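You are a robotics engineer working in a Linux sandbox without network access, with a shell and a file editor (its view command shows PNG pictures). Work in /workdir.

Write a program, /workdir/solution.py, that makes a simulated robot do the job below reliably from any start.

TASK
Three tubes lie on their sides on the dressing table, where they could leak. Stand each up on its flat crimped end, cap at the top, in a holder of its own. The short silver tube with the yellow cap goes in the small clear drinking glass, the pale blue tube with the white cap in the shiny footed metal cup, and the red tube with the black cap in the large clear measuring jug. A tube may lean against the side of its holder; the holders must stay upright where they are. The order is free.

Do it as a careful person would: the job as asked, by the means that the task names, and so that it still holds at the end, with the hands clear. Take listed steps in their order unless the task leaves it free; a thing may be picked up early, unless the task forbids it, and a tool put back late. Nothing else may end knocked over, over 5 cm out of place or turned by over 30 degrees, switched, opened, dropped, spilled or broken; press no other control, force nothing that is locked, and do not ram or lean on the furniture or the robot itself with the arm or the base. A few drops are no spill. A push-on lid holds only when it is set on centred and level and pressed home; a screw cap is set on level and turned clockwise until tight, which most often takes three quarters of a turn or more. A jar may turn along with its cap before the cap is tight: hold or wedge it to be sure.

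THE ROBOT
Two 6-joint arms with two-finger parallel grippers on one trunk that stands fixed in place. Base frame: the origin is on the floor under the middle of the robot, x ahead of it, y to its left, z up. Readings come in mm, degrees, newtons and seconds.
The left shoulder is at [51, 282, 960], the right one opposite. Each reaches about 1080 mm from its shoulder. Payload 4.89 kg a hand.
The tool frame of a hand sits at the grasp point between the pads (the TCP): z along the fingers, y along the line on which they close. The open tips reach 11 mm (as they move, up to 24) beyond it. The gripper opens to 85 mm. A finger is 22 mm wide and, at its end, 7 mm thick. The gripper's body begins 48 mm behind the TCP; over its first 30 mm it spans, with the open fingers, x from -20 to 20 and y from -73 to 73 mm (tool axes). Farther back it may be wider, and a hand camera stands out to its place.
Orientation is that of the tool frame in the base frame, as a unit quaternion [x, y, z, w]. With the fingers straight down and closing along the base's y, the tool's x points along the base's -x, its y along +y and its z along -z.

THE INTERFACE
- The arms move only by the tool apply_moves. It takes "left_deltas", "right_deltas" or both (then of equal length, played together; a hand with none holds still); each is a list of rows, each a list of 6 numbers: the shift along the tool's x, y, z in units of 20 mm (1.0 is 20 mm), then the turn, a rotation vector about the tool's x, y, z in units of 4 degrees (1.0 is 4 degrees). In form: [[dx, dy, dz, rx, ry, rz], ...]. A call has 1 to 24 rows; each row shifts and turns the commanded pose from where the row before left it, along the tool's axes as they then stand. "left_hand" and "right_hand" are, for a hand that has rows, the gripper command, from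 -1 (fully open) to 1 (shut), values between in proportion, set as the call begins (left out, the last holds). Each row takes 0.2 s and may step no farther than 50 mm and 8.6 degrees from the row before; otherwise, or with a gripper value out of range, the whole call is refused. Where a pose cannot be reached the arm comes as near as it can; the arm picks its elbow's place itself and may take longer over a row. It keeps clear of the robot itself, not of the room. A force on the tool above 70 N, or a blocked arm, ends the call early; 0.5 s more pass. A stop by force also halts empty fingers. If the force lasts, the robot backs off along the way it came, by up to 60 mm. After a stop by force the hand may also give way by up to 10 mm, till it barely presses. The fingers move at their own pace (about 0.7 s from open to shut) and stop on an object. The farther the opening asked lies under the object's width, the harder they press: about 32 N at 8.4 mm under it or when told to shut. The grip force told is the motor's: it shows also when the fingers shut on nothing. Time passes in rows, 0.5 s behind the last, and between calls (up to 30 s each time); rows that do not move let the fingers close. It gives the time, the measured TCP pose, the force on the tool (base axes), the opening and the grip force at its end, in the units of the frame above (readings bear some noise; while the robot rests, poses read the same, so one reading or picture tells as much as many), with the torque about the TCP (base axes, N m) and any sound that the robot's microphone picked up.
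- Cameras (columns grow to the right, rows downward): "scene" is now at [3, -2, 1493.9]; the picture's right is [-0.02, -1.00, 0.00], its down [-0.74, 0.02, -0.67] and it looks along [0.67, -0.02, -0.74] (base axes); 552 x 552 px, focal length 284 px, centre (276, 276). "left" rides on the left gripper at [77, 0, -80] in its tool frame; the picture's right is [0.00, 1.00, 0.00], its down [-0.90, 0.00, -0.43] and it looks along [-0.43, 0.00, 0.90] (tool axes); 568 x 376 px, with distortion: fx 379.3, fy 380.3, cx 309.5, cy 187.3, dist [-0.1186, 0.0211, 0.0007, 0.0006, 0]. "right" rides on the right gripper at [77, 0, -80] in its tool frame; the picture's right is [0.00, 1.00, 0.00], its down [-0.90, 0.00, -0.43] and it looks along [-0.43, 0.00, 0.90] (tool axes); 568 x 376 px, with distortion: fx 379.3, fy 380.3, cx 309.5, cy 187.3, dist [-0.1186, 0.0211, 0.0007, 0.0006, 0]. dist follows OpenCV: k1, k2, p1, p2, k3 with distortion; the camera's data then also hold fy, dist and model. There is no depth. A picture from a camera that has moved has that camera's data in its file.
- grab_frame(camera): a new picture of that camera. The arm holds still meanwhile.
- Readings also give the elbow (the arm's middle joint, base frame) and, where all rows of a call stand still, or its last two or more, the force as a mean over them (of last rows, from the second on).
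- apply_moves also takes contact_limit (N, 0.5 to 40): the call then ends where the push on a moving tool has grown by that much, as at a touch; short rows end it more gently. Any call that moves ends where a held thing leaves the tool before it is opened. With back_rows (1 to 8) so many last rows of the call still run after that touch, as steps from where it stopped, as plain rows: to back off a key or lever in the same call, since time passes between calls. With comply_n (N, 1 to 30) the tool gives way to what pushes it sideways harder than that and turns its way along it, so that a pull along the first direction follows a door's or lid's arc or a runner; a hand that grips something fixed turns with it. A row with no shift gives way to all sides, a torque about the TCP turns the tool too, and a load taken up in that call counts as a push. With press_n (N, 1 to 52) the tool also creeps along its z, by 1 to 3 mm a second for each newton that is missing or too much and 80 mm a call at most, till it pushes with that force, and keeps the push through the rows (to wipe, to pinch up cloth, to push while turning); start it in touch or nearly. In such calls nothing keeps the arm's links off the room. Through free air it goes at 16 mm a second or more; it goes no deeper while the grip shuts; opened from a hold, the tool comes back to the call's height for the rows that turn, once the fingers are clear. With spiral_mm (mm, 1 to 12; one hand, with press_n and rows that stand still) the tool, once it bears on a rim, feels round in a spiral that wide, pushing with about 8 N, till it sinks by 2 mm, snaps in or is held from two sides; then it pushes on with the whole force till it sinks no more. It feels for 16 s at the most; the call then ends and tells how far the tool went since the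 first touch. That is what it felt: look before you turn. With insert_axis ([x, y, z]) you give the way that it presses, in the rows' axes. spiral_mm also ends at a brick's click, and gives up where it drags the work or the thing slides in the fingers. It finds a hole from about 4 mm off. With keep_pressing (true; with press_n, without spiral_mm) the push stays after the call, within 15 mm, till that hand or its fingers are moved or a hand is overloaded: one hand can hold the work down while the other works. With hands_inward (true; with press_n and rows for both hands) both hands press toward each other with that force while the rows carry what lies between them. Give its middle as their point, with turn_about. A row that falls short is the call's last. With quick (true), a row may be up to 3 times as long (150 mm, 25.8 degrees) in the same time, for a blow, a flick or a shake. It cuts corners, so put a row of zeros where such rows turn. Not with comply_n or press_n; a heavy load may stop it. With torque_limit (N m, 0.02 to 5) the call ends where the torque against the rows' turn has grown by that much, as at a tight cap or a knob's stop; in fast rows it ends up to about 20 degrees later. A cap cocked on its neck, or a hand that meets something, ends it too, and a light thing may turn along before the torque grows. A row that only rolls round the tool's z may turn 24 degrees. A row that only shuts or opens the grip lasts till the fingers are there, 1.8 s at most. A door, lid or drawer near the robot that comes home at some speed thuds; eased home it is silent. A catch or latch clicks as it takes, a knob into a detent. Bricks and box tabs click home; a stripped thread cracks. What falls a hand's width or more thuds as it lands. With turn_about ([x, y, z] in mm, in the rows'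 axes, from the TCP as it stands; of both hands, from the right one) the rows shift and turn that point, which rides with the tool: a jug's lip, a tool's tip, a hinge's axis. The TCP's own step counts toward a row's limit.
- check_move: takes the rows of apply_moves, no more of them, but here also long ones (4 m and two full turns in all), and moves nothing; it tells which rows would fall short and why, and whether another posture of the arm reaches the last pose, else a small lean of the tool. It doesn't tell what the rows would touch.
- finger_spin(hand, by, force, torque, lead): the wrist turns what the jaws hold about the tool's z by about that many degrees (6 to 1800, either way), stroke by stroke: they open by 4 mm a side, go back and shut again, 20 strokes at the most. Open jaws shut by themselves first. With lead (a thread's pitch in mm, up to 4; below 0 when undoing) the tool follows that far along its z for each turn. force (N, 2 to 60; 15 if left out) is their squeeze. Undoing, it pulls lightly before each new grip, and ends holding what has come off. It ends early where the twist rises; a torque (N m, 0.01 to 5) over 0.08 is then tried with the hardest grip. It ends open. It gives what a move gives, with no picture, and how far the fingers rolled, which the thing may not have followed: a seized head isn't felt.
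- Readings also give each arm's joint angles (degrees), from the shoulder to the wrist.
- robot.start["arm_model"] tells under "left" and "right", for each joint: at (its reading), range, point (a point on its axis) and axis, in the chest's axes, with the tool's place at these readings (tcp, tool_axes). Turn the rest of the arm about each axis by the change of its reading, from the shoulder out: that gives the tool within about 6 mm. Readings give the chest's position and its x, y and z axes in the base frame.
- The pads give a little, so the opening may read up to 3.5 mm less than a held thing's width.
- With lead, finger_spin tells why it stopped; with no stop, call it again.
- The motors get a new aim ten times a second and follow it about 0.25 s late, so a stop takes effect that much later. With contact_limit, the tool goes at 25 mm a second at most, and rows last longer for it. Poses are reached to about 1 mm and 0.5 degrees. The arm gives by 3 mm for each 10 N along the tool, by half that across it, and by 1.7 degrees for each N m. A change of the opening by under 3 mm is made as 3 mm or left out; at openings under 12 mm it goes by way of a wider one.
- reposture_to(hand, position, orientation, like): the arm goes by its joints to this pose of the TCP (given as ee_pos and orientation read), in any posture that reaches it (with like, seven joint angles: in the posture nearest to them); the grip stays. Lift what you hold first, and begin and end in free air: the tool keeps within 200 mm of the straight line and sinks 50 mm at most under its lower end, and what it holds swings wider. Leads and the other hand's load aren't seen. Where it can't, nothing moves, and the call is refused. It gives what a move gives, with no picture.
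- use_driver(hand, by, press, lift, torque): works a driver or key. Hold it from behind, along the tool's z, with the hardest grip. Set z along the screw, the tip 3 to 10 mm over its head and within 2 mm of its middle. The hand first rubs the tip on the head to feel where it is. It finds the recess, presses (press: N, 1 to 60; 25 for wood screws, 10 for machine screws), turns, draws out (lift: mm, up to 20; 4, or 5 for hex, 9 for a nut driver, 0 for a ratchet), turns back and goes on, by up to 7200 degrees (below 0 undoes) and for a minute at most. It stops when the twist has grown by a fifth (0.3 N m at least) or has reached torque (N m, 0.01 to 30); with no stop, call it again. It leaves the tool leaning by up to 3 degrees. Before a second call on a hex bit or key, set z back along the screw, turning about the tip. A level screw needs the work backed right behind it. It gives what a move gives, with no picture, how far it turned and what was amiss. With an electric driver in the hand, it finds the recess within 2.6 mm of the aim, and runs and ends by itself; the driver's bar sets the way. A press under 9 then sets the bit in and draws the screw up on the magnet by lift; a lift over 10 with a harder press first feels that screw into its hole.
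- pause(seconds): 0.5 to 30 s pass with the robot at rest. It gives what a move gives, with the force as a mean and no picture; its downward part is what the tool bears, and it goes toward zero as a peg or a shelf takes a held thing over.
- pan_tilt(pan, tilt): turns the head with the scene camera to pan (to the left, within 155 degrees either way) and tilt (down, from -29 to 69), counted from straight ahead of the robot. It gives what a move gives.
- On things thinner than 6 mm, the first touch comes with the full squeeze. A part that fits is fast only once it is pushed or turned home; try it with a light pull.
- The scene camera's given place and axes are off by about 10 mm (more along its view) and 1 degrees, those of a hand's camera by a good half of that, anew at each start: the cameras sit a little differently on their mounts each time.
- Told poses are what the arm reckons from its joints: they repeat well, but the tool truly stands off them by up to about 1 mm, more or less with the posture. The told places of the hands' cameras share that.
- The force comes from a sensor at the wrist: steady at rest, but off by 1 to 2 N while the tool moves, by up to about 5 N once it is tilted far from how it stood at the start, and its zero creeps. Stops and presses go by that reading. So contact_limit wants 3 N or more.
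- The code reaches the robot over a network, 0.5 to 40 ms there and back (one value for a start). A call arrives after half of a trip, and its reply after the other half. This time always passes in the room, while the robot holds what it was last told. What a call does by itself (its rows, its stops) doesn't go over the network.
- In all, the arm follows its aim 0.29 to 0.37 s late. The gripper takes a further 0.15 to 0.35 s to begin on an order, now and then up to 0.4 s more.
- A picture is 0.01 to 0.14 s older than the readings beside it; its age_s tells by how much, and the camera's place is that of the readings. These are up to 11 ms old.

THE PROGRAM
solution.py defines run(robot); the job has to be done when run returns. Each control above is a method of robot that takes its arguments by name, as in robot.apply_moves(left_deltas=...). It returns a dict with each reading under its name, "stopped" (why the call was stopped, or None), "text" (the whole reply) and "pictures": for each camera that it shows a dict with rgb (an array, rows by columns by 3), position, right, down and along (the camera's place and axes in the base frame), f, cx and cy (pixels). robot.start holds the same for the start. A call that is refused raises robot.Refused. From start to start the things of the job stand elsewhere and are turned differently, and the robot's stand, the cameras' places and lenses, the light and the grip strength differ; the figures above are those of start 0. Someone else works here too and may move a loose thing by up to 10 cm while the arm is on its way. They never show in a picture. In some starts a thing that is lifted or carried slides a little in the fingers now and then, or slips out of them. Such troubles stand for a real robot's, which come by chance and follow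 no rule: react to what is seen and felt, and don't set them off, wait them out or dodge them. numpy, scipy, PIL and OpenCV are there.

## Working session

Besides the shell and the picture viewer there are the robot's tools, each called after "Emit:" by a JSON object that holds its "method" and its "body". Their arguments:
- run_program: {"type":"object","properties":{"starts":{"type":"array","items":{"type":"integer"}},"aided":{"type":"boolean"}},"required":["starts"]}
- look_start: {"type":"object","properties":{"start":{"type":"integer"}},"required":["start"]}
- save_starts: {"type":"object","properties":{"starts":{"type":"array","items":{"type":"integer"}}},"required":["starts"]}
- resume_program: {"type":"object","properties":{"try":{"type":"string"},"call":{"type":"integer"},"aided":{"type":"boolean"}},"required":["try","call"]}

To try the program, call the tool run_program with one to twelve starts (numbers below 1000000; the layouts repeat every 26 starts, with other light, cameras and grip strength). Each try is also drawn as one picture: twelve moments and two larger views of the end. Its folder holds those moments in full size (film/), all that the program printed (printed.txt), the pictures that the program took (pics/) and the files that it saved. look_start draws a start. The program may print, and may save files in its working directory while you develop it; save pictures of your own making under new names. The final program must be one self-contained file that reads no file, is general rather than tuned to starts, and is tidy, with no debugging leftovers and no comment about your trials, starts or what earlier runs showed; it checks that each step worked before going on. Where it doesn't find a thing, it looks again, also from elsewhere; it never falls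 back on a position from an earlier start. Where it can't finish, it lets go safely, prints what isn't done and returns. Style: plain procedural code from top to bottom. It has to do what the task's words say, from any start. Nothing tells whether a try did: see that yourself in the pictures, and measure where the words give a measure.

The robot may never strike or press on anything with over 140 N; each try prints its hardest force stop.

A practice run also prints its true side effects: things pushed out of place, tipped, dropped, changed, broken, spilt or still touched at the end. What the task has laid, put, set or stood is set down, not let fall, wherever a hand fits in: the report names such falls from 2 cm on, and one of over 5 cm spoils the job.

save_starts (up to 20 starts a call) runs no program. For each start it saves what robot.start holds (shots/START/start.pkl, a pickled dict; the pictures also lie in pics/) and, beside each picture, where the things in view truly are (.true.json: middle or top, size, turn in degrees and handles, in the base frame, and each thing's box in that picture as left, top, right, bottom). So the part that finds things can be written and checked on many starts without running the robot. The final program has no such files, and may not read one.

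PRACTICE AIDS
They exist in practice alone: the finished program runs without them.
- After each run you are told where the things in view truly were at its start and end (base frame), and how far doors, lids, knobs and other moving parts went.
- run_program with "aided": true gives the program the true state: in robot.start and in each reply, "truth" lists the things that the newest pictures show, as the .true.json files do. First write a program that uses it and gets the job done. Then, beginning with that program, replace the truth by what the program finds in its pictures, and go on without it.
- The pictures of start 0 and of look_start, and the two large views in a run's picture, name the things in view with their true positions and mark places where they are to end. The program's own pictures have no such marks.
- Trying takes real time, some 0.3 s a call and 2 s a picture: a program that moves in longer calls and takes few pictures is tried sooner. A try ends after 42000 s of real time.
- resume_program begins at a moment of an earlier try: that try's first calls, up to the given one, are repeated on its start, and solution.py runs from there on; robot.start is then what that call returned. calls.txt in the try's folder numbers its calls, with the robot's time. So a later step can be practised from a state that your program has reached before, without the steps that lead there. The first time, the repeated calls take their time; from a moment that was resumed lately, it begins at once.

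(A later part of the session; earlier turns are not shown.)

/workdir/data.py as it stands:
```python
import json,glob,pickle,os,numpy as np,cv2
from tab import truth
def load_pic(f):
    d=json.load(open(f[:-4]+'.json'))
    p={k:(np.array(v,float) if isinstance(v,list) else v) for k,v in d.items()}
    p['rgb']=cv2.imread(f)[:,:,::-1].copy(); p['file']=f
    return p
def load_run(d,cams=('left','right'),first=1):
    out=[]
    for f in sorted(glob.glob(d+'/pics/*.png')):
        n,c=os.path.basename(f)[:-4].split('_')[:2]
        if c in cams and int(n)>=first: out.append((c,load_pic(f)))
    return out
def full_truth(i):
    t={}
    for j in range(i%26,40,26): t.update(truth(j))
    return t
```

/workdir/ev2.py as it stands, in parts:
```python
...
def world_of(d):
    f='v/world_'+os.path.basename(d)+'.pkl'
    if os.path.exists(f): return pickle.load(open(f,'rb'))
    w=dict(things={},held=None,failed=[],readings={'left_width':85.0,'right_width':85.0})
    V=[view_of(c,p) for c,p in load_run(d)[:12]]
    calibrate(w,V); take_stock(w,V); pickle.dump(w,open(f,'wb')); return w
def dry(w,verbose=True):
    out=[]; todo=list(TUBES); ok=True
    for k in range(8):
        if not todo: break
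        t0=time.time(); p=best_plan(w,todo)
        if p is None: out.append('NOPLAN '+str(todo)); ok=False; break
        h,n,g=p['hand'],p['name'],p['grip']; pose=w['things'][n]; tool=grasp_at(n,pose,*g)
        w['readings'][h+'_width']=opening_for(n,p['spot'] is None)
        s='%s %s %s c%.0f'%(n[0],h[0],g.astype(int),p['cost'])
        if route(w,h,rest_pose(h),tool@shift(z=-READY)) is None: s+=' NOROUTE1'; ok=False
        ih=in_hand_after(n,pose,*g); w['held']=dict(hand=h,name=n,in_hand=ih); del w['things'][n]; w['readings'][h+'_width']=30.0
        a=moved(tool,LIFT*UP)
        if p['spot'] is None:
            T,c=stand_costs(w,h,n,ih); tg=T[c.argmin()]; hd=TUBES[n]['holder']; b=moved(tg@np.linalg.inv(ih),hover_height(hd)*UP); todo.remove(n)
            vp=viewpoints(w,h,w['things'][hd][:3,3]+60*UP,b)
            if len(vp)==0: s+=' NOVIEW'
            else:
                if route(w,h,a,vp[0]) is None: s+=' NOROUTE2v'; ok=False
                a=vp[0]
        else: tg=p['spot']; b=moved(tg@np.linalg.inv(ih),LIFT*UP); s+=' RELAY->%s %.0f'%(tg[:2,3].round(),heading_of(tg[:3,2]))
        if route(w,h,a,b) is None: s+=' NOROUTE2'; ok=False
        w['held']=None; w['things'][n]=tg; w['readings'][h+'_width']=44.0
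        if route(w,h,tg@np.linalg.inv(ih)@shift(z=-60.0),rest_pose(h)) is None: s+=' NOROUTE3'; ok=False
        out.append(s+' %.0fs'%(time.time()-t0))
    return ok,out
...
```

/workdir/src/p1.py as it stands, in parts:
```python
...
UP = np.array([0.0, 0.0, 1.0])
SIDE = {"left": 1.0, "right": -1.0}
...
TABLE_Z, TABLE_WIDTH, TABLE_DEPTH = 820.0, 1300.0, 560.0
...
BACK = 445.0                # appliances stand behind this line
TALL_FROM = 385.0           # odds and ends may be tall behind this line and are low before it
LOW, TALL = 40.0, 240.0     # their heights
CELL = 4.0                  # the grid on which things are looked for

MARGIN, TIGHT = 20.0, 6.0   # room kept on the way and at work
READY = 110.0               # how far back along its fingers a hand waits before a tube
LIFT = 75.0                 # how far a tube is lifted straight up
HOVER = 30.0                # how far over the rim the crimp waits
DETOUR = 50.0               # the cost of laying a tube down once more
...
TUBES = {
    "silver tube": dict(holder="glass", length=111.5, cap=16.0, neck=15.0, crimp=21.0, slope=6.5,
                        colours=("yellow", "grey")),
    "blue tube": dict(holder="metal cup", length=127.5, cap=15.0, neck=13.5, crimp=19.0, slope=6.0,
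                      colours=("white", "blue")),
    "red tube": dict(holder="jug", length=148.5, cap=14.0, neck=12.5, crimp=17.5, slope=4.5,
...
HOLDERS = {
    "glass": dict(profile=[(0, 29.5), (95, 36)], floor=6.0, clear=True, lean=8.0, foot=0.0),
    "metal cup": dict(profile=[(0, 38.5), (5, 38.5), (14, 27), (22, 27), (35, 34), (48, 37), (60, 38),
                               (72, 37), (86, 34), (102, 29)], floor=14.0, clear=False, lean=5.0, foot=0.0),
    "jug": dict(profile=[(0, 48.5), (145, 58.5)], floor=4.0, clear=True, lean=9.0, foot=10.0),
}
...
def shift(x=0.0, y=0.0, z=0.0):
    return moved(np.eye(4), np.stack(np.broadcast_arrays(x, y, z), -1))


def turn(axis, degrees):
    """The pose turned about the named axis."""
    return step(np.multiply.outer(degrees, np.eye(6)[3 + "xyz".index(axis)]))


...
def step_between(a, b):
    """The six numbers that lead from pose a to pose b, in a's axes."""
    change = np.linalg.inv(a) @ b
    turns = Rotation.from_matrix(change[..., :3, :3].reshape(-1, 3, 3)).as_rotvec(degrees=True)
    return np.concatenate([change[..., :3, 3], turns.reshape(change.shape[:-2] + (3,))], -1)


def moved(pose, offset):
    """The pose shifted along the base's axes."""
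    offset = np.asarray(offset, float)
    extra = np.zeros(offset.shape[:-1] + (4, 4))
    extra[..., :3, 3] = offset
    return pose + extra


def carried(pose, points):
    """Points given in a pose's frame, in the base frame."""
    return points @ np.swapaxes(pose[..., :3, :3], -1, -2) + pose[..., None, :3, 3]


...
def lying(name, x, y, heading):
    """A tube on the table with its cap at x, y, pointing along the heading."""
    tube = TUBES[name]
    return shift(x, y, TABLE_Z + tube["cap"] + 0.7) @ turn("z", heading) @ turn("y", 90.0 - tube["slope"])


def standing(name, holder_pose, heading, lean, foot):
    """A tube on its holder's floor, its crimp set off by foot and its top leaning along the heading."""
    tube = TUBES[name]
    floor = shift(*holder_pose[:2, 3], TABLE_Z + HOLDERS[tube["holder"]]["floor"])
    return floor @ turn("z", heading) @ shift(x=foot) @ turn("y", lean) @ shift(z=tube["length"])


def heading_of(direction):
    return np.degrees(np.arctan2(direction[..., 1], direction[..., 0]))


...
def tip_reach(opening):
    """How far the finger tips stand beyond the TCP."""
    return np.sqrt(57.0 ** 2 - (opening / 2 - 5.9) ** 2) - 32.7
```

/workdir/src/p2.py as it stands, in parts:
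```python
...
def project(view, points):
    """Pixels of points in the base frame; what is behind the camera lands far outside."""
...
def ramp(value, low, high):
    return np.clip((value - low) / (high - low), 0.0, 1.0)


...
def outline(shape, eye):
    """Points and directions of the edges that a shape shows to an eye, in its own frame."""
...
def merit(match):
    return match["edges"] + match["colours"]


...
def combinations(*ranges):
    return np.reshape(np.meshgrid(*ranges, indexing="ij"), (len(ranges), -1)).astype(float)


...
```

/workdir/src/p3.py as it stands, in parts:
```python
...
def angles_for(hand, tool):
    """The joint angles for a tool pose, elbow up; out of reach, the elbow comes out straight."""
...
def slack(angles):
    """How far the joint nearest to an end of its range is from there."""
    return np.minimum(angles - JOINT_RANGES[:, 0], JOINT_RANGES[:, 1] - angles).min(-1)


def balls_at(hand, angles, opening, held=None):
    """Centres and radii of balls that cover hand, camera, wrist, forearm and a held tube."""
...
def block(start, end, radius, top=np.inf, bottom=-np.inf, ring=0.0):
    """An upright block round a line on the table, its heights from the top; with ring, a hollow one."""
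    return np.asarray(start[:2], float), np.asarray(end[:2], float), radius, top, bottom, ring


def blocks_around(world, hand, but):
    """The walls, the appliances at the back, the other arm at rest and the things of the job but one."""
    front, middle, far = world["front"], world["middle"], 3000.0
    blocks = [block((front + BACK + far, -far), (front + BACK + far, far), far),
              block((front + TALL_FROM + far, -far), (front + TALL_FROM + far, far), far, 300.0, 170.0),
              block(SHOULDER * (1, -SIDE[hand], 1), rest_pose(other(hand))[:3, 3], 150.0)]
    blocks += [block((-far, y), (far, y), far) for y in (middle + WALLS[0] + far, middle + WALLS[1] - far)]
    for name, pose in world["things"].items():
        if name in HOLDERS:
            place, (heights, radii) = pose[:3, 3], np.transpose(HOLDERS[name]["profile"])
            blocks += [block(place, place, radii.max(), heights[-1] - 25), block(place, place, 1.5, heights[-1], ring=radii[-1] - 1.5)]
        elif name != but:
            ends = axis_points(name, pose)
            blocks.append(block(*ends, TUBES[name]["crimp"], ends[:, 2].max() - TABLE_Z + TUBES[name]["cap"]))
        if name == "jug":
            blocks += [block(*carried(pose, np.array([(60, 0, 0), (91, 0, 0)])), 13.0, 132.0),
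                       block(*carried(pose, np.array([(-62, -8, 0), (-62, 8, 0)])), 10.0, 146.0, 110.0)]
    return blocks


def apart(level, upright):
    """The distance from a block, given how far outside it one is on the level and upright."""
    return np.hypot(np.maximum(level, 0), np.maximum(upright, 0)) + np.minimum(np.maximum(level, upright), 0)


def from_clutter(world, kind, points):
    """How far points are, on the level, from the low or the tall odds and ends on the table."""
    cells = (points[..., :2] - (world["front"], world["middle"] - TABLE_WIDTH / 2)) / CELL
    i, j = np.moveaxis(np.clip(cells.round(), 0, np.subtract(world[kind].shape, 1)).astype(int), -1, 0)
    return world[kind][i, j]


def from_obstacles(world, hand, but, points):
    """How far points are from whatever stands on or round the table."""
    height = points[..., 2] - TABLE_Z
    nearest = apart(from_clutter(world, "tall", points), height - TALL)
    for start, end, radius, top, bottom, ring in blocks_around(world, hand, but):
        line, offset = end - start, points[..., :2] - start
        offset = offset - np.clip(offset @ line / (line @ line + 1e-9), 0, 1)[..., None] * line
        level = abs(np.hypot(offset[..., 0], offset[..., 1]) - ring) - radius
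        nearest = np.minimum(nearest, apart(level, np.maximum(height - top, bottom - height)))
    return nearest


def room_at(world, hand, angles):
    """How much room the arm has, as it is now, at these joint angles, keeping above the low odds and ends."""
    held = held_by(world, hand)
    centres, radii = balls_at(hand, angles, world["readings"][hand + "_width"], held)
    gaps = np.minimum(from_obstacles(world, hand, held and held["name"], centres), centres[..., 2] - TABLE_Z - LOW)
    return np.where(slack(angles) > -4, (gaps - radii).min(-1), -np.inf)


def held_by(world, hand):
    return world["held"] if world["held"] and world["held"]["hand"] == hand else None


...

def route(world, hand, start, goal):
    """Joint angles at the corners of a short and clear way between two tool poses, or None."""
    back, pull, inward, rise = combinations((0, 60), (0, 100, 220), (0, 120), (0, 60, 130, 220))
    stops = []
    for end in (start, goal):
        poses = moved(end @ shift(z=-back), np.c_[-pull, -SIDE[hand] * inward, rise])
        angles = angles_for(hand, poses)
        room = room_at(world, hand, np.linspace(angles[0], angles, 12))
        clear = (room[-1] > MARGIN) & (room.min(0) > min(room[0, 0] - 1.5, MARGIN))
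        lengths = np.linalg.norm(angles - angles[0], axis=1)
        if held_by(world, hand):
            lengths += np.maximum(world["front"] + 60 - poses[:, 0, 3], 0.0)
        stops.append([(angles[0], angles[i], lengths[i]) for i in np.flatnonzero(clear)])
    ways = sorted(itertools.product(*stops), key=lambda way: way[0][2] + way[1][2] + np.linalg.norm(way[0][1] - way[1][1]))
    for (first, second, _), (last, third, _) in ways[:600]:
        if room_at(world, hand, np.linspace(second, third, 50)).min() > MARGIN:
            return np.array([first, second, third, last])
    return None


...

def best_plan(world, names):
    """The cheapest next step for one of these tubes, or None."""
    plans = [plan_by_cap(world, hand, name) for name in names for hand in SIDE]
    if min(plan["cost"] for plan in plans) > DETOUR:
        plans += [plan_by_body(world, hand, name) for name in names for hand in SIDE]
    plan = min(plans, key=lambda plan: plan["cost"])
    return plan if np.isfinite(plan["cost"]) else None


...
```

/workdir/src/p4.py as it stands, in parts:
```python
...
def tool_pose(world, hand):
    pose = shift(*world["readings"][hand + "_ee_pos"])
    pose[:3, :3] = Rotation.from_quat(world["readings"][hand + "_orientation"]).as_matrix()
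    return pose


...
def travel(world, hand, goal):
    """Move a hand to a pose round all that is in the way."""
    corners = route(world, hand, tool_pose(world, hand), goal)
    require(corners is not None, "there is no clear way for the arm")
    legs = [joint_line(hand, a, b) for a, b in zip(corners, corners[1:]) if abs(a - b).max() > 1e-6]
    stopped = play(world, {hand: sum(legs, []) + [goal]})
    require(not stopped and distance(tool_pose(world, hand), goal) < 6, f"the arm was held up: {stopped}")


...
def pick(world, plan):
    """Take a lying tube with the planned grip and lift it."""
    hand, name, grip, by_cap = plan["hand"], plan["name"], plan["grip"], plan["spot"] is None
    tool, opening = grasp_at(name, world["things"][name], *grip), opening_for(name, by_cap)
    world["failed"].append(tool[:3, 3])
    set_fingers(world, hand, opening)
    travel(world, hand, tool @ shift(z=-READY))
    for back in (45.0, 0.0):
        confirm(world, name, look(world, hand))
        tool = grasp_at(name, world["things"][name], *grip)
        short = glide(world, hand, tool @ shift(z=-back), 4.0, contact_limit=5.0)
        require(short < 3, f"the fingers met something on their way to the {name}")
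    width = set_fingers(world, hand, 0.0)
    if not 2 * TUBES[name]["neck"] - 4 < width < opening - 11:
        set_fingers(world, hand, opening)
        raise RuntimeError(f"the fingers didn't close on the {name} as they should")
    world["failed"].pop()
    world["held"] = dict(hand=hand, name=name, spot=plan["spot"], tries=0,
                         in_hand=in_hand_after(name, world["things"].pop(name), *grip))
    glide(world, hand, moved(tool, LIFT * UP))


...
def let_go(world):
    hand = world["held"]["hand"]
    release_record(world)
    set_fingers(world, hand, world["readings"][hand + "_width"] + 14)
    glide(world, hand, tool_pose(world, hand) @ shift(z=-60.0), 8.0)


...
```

View /workdir/v/a.png

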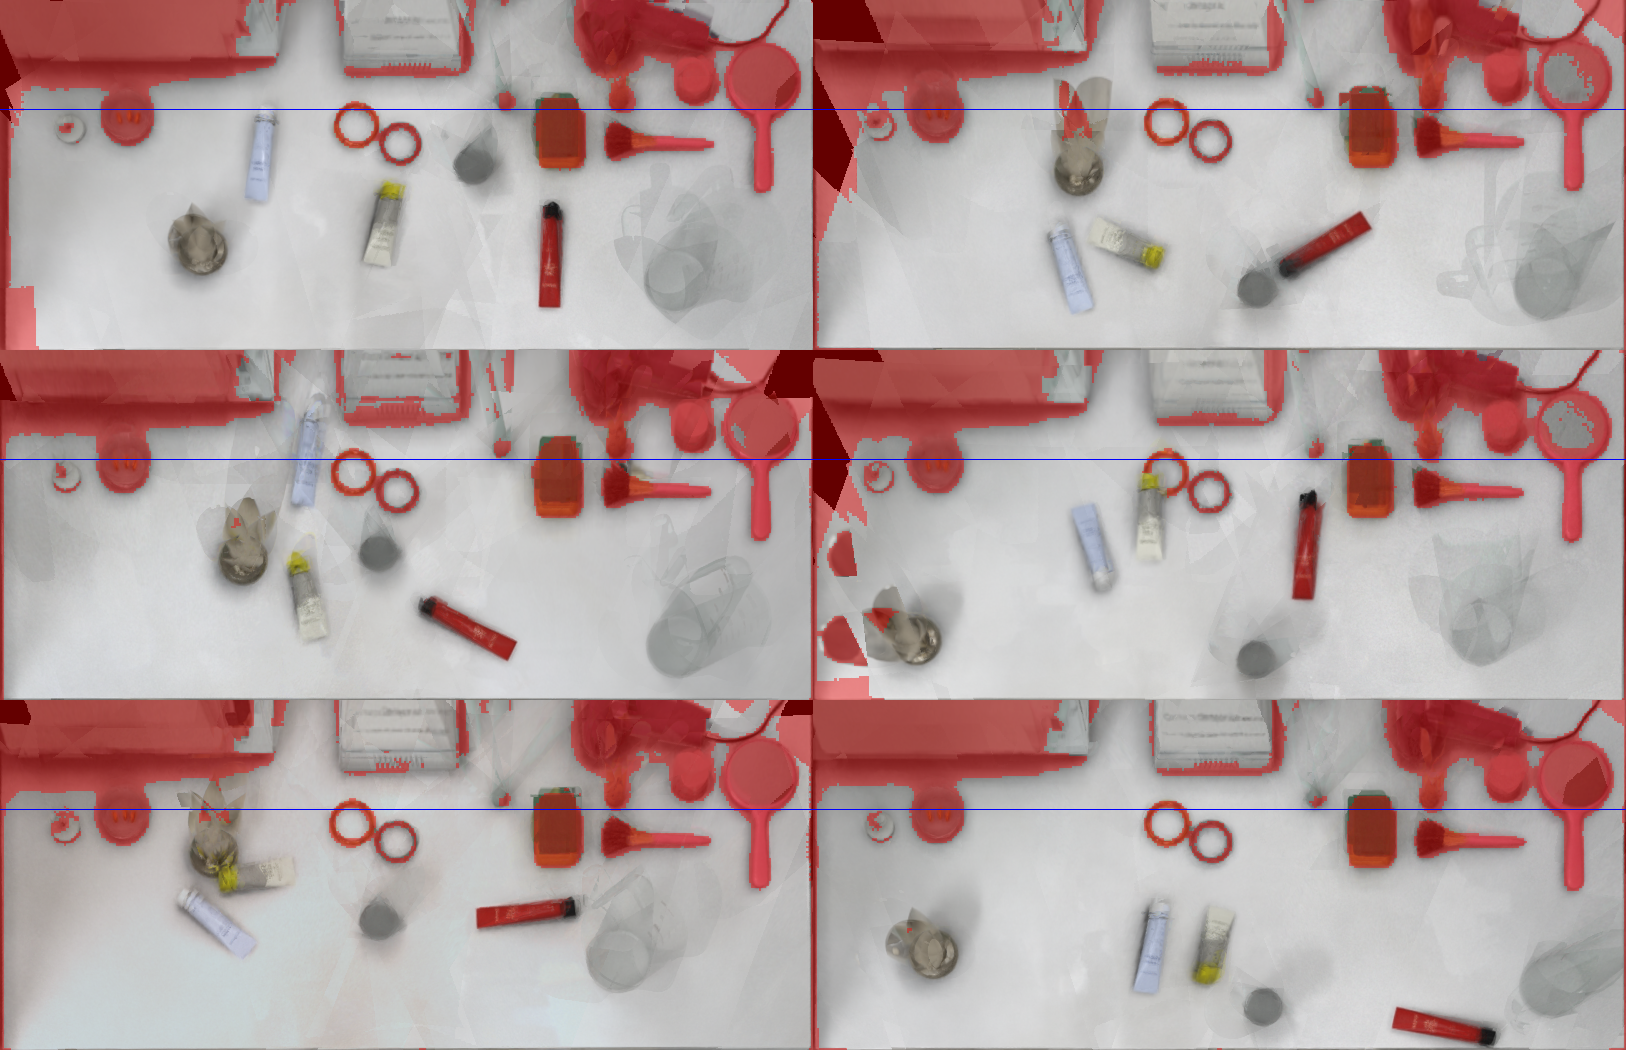

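```bash
cd /workdir; python3 - <<'E'
p='/workdir/src/'
s=open(p+'p3.py').read()
a=s.index('def route('); 
s=s[:a]+'''def route(world, hand, start, goal, margin):
    """Joint angles at the corners of a short way between two tool poses that keeps a margin, or None."""
    back, pull, inward, rise = combinations((0, 60), (0, 40, 110, 220), (0, 120), (0, 60, 130, 220))
    stops = []
    for end in (start, goal):
        poses = moved(end @ shift(z=-back), np.c_[-pull, -SIDE[hand] * inward, rise])
        angles = angles_for(hand, poses)
        room = room_at(world, hand, np.linspace(angles[0], angles, 12))
        clear = (room[-1] > margin) & (room.min(0) > min(room[0, 0] - 1.5, margin))
        lengths = np.linalg.norm(angles - angles[0], axis=1)
        if held_by(world, hand):
            lengths += np.maximum(world["front"] + 60 - poses[:, 0, 3], 0.0)
        stops.append([(angles[0], angles[i], lengths[i]) for i in np.flatnonzero(clear)])
    ways = sorted(itertools.product(*stops), key=lambda way: way[0][2] + way[1][2] + np.linalg.norm(way[0][1] - way[1][1]))
    for (first, second, _), (last, third, _) in ways[:800]:
        if room_at(world, hand, np.linspace(second, third, 50)).min() > margin:
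            return np.array([first, second, third, last])
    return route(world, hand, start, goal, margin / 2) if margin / 2 > TIGHT else None


def effort(world, hand, name, tools, opening, rise):
    """The cost of working on a tube at these tool poses, with ways up and back; infinite where it can't be done."""
    line = [moved(tools, up * UP) for up in np.linspace(0.0, rise, 5)] + [tools @ shift(z=-back) for back in (25.0, 60.0, READY)]
    angles = angles_for(hand, np.array(line))
    spare = slack(angles).min(0)
    costs = np.where(spare > 0, 10 * ramp(spare, 20.0, 0.0), np.inf)
    centres, radii = balls_at(hand, angles[:, spare > 0], opening)
    room = (from_obstacles(world, hand, name, centres) - radii).min(0)
    height = centres[..., 2] - radii - TABLE_Z
    clutter = np.where(height < LOW, from_clutter(world, "low", centres) - radii, np.inf).min((0, 2))
    crowding = 15 * (ramp(room, np.minimum(12 + radii, 35), TIGHT) ** 2).sum(1) + 40 * ramp(clutter, 6.0, -10.0)
    costs[spare > 0] += np.where((room.min(1) > TIGHT) & (height.min((0, 2)) > 0), crowding, np.inf)
    return costs


def grasp_at(name, pose, below, yaw, tilt, roll):
    """The tool pose that takes a lying tube so far below the middle of its cap, as deep as the table allows."""
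    cap, point = TUBES[name]["cap"], pose[..., :3, 3] - np.asarray(below)[..., None] * pose[..., :3, 2]
    tool = moved(turn("z", heading_of(pose[..., :3, 2]) + yaw) @ turn("x", roll) @ turn("y", 180.0 - tilt), point)
    x, y, z = np.moveaxis(abs(tool[..., 2, :3]), -1, 0)
    depth = np.minimum((point[..., 2] - TABLE_Z - SKIM - 11 * x - (cap + 12) * y) / z, 11.0)
    return tool @ shift(z=depth - tip_reach(2 * cap))


def in_hand_after(name, pose, below, yaw, tilt, roll):
    """The tube's pose in the tool frame once the fingers have shut and turned it square."""
    return np.linalg.inv(grasp_at(name, pose, below, 180 * np.round(yaw / 180), tilt, roll)) @ pose


def opening_for(name, below):
    """The opening with which the fingers go round a tube so far below the middle of its cap."""
    tube = TUBES[name]
    return 2 * max(tube["cap"], np.interp(below + 15, (14, tube["length"]), (tube["neck"], tube["crimp"]))) + 15


def grasp_costs(world, hand, name, pose, below, yaw, tilt, roll):
    """The cost of grips, higher where the pads barely pass the tube's axis or the fingers have failed before."""
    tools = grasp_at(name, pose, below, yaw, tilt, roll)
    corners = [(x, 0, tip_reach(2 * TUBES[name]["cap"])) for x in (-11, 11)]
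    bite = carried(np.linalg.inv(pose) @ tools, np.array(corners))[..., 0].max(-1)
    costs = effort(world, hand, name, tools, opening_for(name, below), LIFT)
    for place in world["failed"]:
        costs += 40 * (np.linalg.norm(tools[..., :3, 3] - place, axis=-1) < 15)
    return costs + np.where(bite > 2, 40 * ramp(bite, 9.0, 2.0), np.inf) + abs((yaw + 90) % 180 - 90) + 0.7 * abs(roll)


def hover_height(holder):
    return HOLDERS[holder]["profile"][-1][0] - HOLDERS[holder]["floor"] + HOVER


def stand_costs(world, hand, name, in_hand):
    """Poses for a tube in its holder, and the cost of each for a tube held so."""
    holder = TUBES[name]["holder"]
    targets = standing(name, world["things"][holder], np.arange(0.0, 360.0, 10.0), HOLDERS[holder]["lean"], HOLDERS[holder]["foot"])
    return targets, effort(world, hand, name, targets @ np.linalg.inv(in_hand), 2 * TUBES[name]["cap"] + RELEASE, hover_height(holder))


def cap_costs(world, hand, name, poses, yaws, rolls):
    """Grips on the cap, and for each of a stack of lying poses their cost up to standing the tube."""
    yaw, tilt, roll = combinations(yaws, np.arange(-54.0, -14.0, 6.0), rolls)
    in_hand = in_hand_after(name, poses[0], ON_CAP, 0.0, *np.reshape([tilt, roll], (2, len(yaws), -1))[:, 0])
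    ahead = np.tile(stand_costs(world, hand, name, in_hand[:, None])[1].min(1), len(yaws)) + 0.5 * abs(tilt + 42)
    return np.c_[yaw, tilt, roll], grasp_costs(world, hand, name, poses[:, None], ON_CAP, yaw, tilt, roll) + ahead


def free_spots(world, hand, name, count):
    """The roomiest poses for a tube on the table, rather with the cap toward the robot."""
    x, y, heading = combinations(world["front"] + np.arange(60, 320, 40), world["middle"] + np.arange(-520, 521, 40), np.arange(0, 360, 30))
    spots = lying(name, x, y, heading)
    points = carried(spots, np.linspace(-TUBES[name]["length"], 40.0, 9)[:, None] * UP)
    room = np.minimum(from_obstacles(world, hand, name, points) - 20, from_clutter(world, "low", points)).min(1)
    fits = (room > 30) & (points[..., 0].min(1) > world["front"] + 15)
    worth = np.minimum(room, 70) - 0.15 * abs(heading - 180) - 0.05 * abs(y)
    return spots[fits][np.argsort(-worth[fits])[:count]]


def lay_costs(world, hand, name, in_hand, spots):
    return effort(world, hand, name, moved(spots @ np.linalg.inv(in_hand), 4 * UP), 2 * TUBES[name]["crimp"] + RELEASE, LIFT)


def plan_by_cap(world, hand, name):
    """The cheapest way to take a tube by its cap and stand it."""
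    grips, costs = cap_costs(world, hand, name, world["things"][name][None], (0, -8, 8), (0, -10, 10))
    return dict(cost=costs.min(), hand=hand, name=name, grip=(ON_CAP, *grips[costs.argmin()]), spot=None)


def plan_by_body(world, hand, name):
    """The cheapest way to take a tube anywhere and lay it where it can be taken by its cap."""
    pose, grips, costs = world["things"][name], [], []
    turns = combinations(np.add.outer((0, 180), (-16, -8, 0, 8, 16)).ravel(), np.arange(-45, 21, 13), (0, -10, 10, -18, 18))
    for below in np.arange(ON_CAP, 95.0, 15.0):
        grips += [(below, *grip) for grip in turns.T]
        costs += list(grasp_costs(world, hand, name, pose, below, *turns) + 0.4 * abs(below - 35) + 0.2 * abs(turns[1]))
    best, spots = np.argsort(costs)[:30], free_spots(world, hand, name, 80)
    if len(spots) == 0 or np.isinf(min(costs)):
        return dict(cost=np.inf)
    grips, costs = np.array(grips)[best], np.array(costs)[best]
    ahead = np.min([cap_costs(world, taker, name, spots, (0,), (0,))[1].min(1) for taker in SIDE], 0)
    total = costs[:, None] + lay_costs(world, hand, name, in_hand_after(name, pose, *grips.T)[:, None], spots) + ahead
    grip, spot = np.unravel_index(total.argmin(), total.shape)
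    return dict(cost=total.min() + DETOUR, hand=hand, name=name, grip=grips[grip], spot=spots[spot])


'''+s[s.index('def best_plan('):]
s=s.replace("block((front + TALL_FROM + far, -far), (front + TALL_FROM + far, far), far, 300.0, 170.0)","block((front + TALL_FROM - 15 + far, -far), (front + TALL_FROM - 15 + far, far), far, 300.0, 170.0)")
s=s.replace('apart(from_clutter(world, "tall", points), height - TALL)','apart(from_clutter(world, "tall", points) - 10, height - TALL)')
open(p+'p3.py','w').write(s)
s=open(p+'p1.py').read()
s=s.replace("TALL_FROM = 385.0 ","TALL_FROM = 400.0 ").replace("clear=True, lean=9.0, foot=10.0","clear=True, lean=6.0, foot=6.0")
s=s.replace('''READY = 110.0 ''','''SKIM = 3.0                  # room kept between finger tips and table
ON_CAP = 3.0                # how far below its middle a cap is gripped
RELEASE = 12.0              # by how much the fingers open to let go
READY = 110.0 ''').replace("MARGIN, TIGHT = 20.0, 6.0","MARGIN, TIGHT = 20.0, 5.0")
open(p+'p1.py','w').write(s)
s=open(p+'p4.py').read()
s=s.replace("route(world, hand, tool_pose(world, hand), goal)","route(world, hand, tool_pose(world, hand), goal, MARGIN)")
s=s.replace('''    hand, name, grip, by_cap = plan["hand"], plan["name"], plan["grip"], plan["spot"] is None
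    tool, opening = grasp_at(name, world["things"][name], *grip), opening_for(name, by_cap)''','''    hand, name, grip = plan["hand"], plan["name"], plan["grip"]
    tool, opening = grasp_at(name, world["things"][name], *grip), opening_for(name, grip[0])''')
s=s.replace('''_width"] + 14)''','''_width"] + RELEASE)''')
open(p+'p4.py','w').write(s)
s=open('ev2.py').read()
s=s.replace("opening_for(n,p['spot'] is None)","opening_for(n,g[0])").replace("g.astype(int)","np.array(g).astype(int)").replace("def dry(","_route=route\ndef rt(w,h,a,b): return _route(w,h,a,b,MARGIN)\ndef dry(").replace("if route(w","if rt(w")
s=s.replace("if os.path.exists(f): return pickle.load(open(f,'rb'))","""if os.path.exists(f):
        w=pickle.load(open(f,'rb')); w['tall']=CELL*distance_transform_edt(~((w['low']==0)&(np.arange(0,TABLE_DEPTH,CELL)>TALL_FROM)[:,None])); return w""")
open('ev2.py','w').write(s)
E
(python3 ev2.py runs/005_start{0,1,2,3,4,5} > v/e1.txt 2>&1 &  python3 ev2.py runs/005_start{6,7,8,9,10,11} > v/e2.txt 2>&1; wait); cat v/e1.txt v/e2.txt | tr -s ' '
```

```text
0 r r [33 0 -6 0] c55 RELAY->[660. -84.] 150 5s | r r [ 3 0 -42 0] c3 1s | b l [33 0 20 0] c63 RELAY->[660. 156.] -150 3s | b l [ 3 0 -42 0] c0 1s | s l [33 0 7 0] c77 RELAY->[700. 36.] -120 2s | s r [ 3 0 -42 -10] c10 0s
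1 b l [ 3 0 -30 0] c8 1s | s l [ 3 0 -42 10] c13 1s | r l [33 0 20 0] c66 RELAY->[700. -10.] -120 2s | r r [ 3 0 -42 0] c3 0s
2 s l [ 3 0 -42 -10] c16 1s | b l [ 33 180 -32 0] c59 RELAY->[658. 142.] 120 2s | b l [ 3 0 -42 0] c0 1s | r r [ 93 180 -32 0] c132 RELAY->[ 658. -258.] 150 1s | r r [ 3 0 -42 0] c3 0s
3 s l [ 3 0 -42 -10] c20 1s | r r [ 3 -8 -30 10] c48 0s | b l [33 0 -6 0] c53 RELAY->[708. 42.] -150 1s | b l [ 3 0 -42 0] c0 0s
4 s l [ 3 -8 -42 10] c26 1s | b l [33 0 -6 0] c52 RELAY->[758. 162.] -150 3s | b l [ 3 0 -42 0] c0 0s | r r [33 -8 20 0] c76 RELAY->[ 758. -158.] 150 1s | r r [ 3 0 -42 0] c3 0s
5 b l [ 3 0 -42 0] c0 1s | s l [ 3 0 -42 -10] c17 1s | r r [33 0 20 0] c63 RELAY->[ 708. -128.] 150 1s | r r [ 3 0 -42 0] c3 0s
6 r r [33 0 -6 0] c59 RELAY->[758. -20.] 150 4s | r r [ 3 0 -42 0] c3 1s | s l [33 0 7 0] c78 RELAY->[758. 60.] -150 2s | s l [ 3 0 -42 10] c10 0s | b l [ 78 196 -45 0] c248 RELAY->[758. 60.] -90 1s | b l [ 3 0 -24 0] c11 0s
7 b l [ 3 0 -42 0] c8 1s | r r [18 0 20 0] c65 RELAY->[ 748. -162.] 150 2s | r r [ 3 0 -42 0] c3 1s | s l [33 0 20 0] c77 RELAY->[748. 198.] -150 1s | s l [ 3 0 -42 10] c10 0s
8 b r [ 3 0 -24 0] c14 1s | s l [ 3 0 -42 10] c16 1s | r r [33 0 -6 0] c55 RELAY->[658. 100.] 180 2s | r r [ 3 0 -42 0] c3 0s
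9 s r [ 3 0 -36 10] c21 1s | b l [ 3 0 -18 0] c23 1s | r r [33 0 -6 0] c57 RELAY->[710. -90.] 150 2s | r r [ 3 0 -42 0] c3 0s
10 r r [33 0 20 0] c66 RELAY->[ 708. -140.] 150 4s | r r [ 3 0 -42 0] c3 1s | b l [ 63 180 -32 0] c91 RELAY->[708. 140.] -90 2s | b l [ 3 0 -42 0] c0 0s | s l [78 0 -6 0] c124 RELAY->[708. -20.] 120 1s | s l [ 3 0 -42 -10] c10 0s
11 s r [ 3 -8 -48 -10] c42 1s | b l [33 0 -6 0] c52 RELAY->[778. 102.] -150 3s | b l [ 3 0 -42 0] c0 0s | r r [33 0 20 0] c68 RELAY->[658. 62.] 150 2s | r r [ 3 0 -42 0] c6 0s
```

```bash
cd /workdir; cat > src/dev.py <<'E'


# ---- development layer (not part of the final program)
import time as _time, pickle as _pickle
_W = {}
_N = [0]
def _log(*a):
    with open('log.txt', 'a') as f:
        print('%6.1f' % _W.get('w', {}).get('readings', {}).get('clock', 0), *a, file=f)
def _r(x, n=1): return np.round(np.asarray(x, float), n).tolist()
def _ps(p): return '%s h%.0f t%.0f' % (_r(p[:3, 3]), heading_of(p[:3, 2]) if p[2, 2] < .9999 else heading_of(p[:3, 0]), np.degrees(np.arccos(np.clip(p[2, 2], -1, 1))))
def _draw(v, shape, p, tag):
    im = np.ascontiguousarray((v['rgb'][:, :, ::-1] * (0.7 + 0.3 * v['seen'])[..., None]).astype(np.uint8))
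    pts, _ = outline(shape, (np.linalg.inv(p) @ v['pose'])[:3, 3])
    for u in project(v, carried(p, pts)): cv2.circle(im, (int(round(u[0])), int(round(u[1]))), 1, (0, 255, 0), -1)
    cv2.putText(im, tag, (3, 30), 0, 0.5, (0, 0, 255), 1)
    _N[0] += 1; cv2.imwrite('o%02d.jpg' % _N[0], im)
_last = []
def _wrap(name):
    def deco(f):
        old = globals()[name]; globals()[name] = lambda *a, **k: f(old, *a, **k)
    return deco
@_wrap('fit')
def _(old, shape, pose, views, *a, **k):
    m = old(shape, pose, views, *a, **k); _last.append((shape, pose, views, m)); del _last[:-6]; return m
@_wrap('confirm')
def _(old, world, name, view, *a):
    p0 = world['things'][name]; del _last[:]
    try: return old(world, name, view, *a)
    finally:
        if _last:
            s, p, v, m = max(_last, key=lambda x: merit(x[3]))
            t = '%s e%.2f c%.2f d%s' % (name, m['edges'], m['colours'], _r(step_between(p0, m['pose'])))
            _draw(view, s, m['pose'], t); _log('confirm o%02d' % _N[0], t)
@_wrap('check_hold')
def _(old, world, *a):
    h = world['held']; p0 = h['in_hand']; del _last[:]
    try: return old(world, *a)
    finally:
        if _last:
            s, p, v, m = max(_last, key=lambda x: merit(x[3]))
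            t = '%s e%.2f c%.2f d%s' % (h['name'], m['edges'], m['colours'], _r(step_between(v[0]['tool'] @ p0, m['pose'])))
            _draw(v[0], s, m['pose'], t); _log('hold o%02d' % _N[0], t, 'w', world['readings'][h['hand'] + '_width'])
for _n in ('find_holder', 'find_lying', 'find_standing'):
    @_wrap(_n)
    def _(old, name, *a, _n=_n):
        m = old(name, *a); _W.setdefault('found', []).append('%s:%s %.2f/%.2f' % (name[:3], _n[5], m['edges'], m['colours'])); return m
@_wrap('take_stock')
def _(old, world, views):
    _W['w'] = world; r = old(world, views)
    _log('stock', world['front'], world['middle'], ' '.join(_W.pop('found')), 'MISSING' if r else '', r or '')
    _log('   ', ' | '.join(n[:3] + ' ' + _ps(p) for n, p in world['things'].items()))
    _W['k'] = _W.get('k', 0) + 1
    if _W['k'] == 1: _pickle.dump({k: v for k, v in world.items() if k not in ('robot', 'readings')}, open('world.pkl', 'wb'))
    return r
@_wrap('best_plan')
def _(old, world, names):
    p = old(world, names)
    _log('PLAN', p and (p['name'], p['hand'], _r(p['grip'], 0), round(p['cost']), None if p['spot'] is None else _ps(p['spot']))); return p
@_wrap('play')
def _(old, world, paths, **k):
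    _W['w'] = world; s = old(world, paths, **k)
    if s: _log('stop', s[:90], [_r(world['readings'][h + '_force']) for h in paths])
    return s
@_wrap('set_fingers')
def _(old, world, hand, opening):
    w = old(world, hand, opening)
    if opening < 1: _log('shut', hand, w, world['readings'][hand + '_grip_force'], _r(world['readings'][hand + '_force']))
    return w
@_wrap('lower')
def _(old, world, *a):
    r = old(world, *a); _log('lower %.1f' % r); return r
_print = print
def print(*a, **k):
    if 'file' not in k: _log('PRINT', *a)
    if 'file' in k or not a[0].startswith('The'): _print(*a, **k)
E
cat > build.sh <<'E'
#!/bin/sh
cd /workdir; cat src/p1.py src/p2.py src/p3.py src/p4.py > solution.py; [ "$1" = dev ] && cat src/dev.py >> solution.py; python3 -c "import solution" && wc -l solution.py
E
chmod +x build.sh; ./build.sh dev
```

```text
1164 solution.py
```

Emit:
{"method": "run_program", "body": {"starts": [1]}}

```text
start 1: the program ran to its end; ended at 959 s after 502 calls; force stops 0; side effects: red tube broken; picture: runs/008_start1/film.png
truly, at the start (base frame, mm): foot cream tube middle [777.0, 206.0, 830.0], turned 22.0 degrees; rinse cup top [828.0, -145.0, 826.0], turned -4.0 degrees; hand cream tube middle [707.0, 361.0, 829.0], turned 44.0 degrees; tumbler top [653.0, 205.0, 834.0], turned 82.0 degrees; hair gloss tube middle [704.0, 91.0, 829.0], turned -169.0 degrees; jug top [714.0, -356.0, 824.0], turned 41.0 degrees; hand cream cap middle [664.0, 406.0, 836.0], turned 44.0 degrees; toothbrush tumbler middle [653.0, 205.0, 871.0], turned 82.0 degrees; measuring jug middle [725.0, -346.0, 892.0], turned 41.0 degrees; foot cream cap middle [755.0, 256.0, 837.0], turned 22.0 degrees; hair gloss cap middle [689.0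, 164.0, 835.0], turned -169.0 degrees; rinsing glass middle [828.0, -145.0, 868.0], turned -4.0 degrees
truly, at the end (base frame, mm): foot cream tube middle [797.0, -166.0, 882.0], turned 177.0 degrees; rinse cup top [799.0, -156.0, 826.0], turned -23.0 degrees; hand cream tube middle [656.0, 218.0, 899.0], turned -33.0 degrees; tumbler top [652.0, 206.0, 834.0], turned 80.0 degrees; hair gloss tube middle [738.0, 52.0, 829.0], turned -29.0 degrees; jug top [714.0, -356.0, 824.0], turned 41.0 degrees; hand cream cap middle [661.0, 225.0, 961.0], turned -33.0 degrees; measuring jug middle [725.0, -346.0, 892.0], turned 41.0 degrees
truly, parts that move: towel warmer door turns from 0 (shut) to 80 (open) degrees: -0 at the start, -0 to -0 on the way, -0 at the end; top left table drawer slides from 0 (shut) to 380 (open) mm: 0 at the start, 0 to 0 on the way, 0 at the end; middle left table drawer slides from 0 (shut) to 380 (open) mm: -0 at the start, -0 to -0 on the way, -0 at the end; towel warmer switch turns from -10 (shut) to 10 (open) degrees: -10 at the start, -10 to -10 on the way, -10 at the end; cleaner start button slides from 0 (shut) to 3 (open) mm: -0 at the start, -0 to -0 on the way, -0 at the end; ultrasonic cleaner lid turns from 0 (shut) to 100 (open) degrees: -0 at the start, -0 to -0 on the way, -0 at the end
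Looking again: the blue tube can't be made out in the fingers.
Looking again: the blue tube can't be made out in the fingers.
Looking again: the blue tube can't be made out in the fingers.
Looking again: the glass is no longer where it was.
Looking again: the glass is no longer where it was.
Looking again: the glass is no longer where it was.
Looking again: the silver tube slipped out of the fingers.
Looking again: the red tube slipped out of the fingers.
Looking again: the red tube slipped out of the fingers.
Looking again: the fingers didn't close on the red tube as they should.
Not done: the red tube isn't seen standing in the jug.
```

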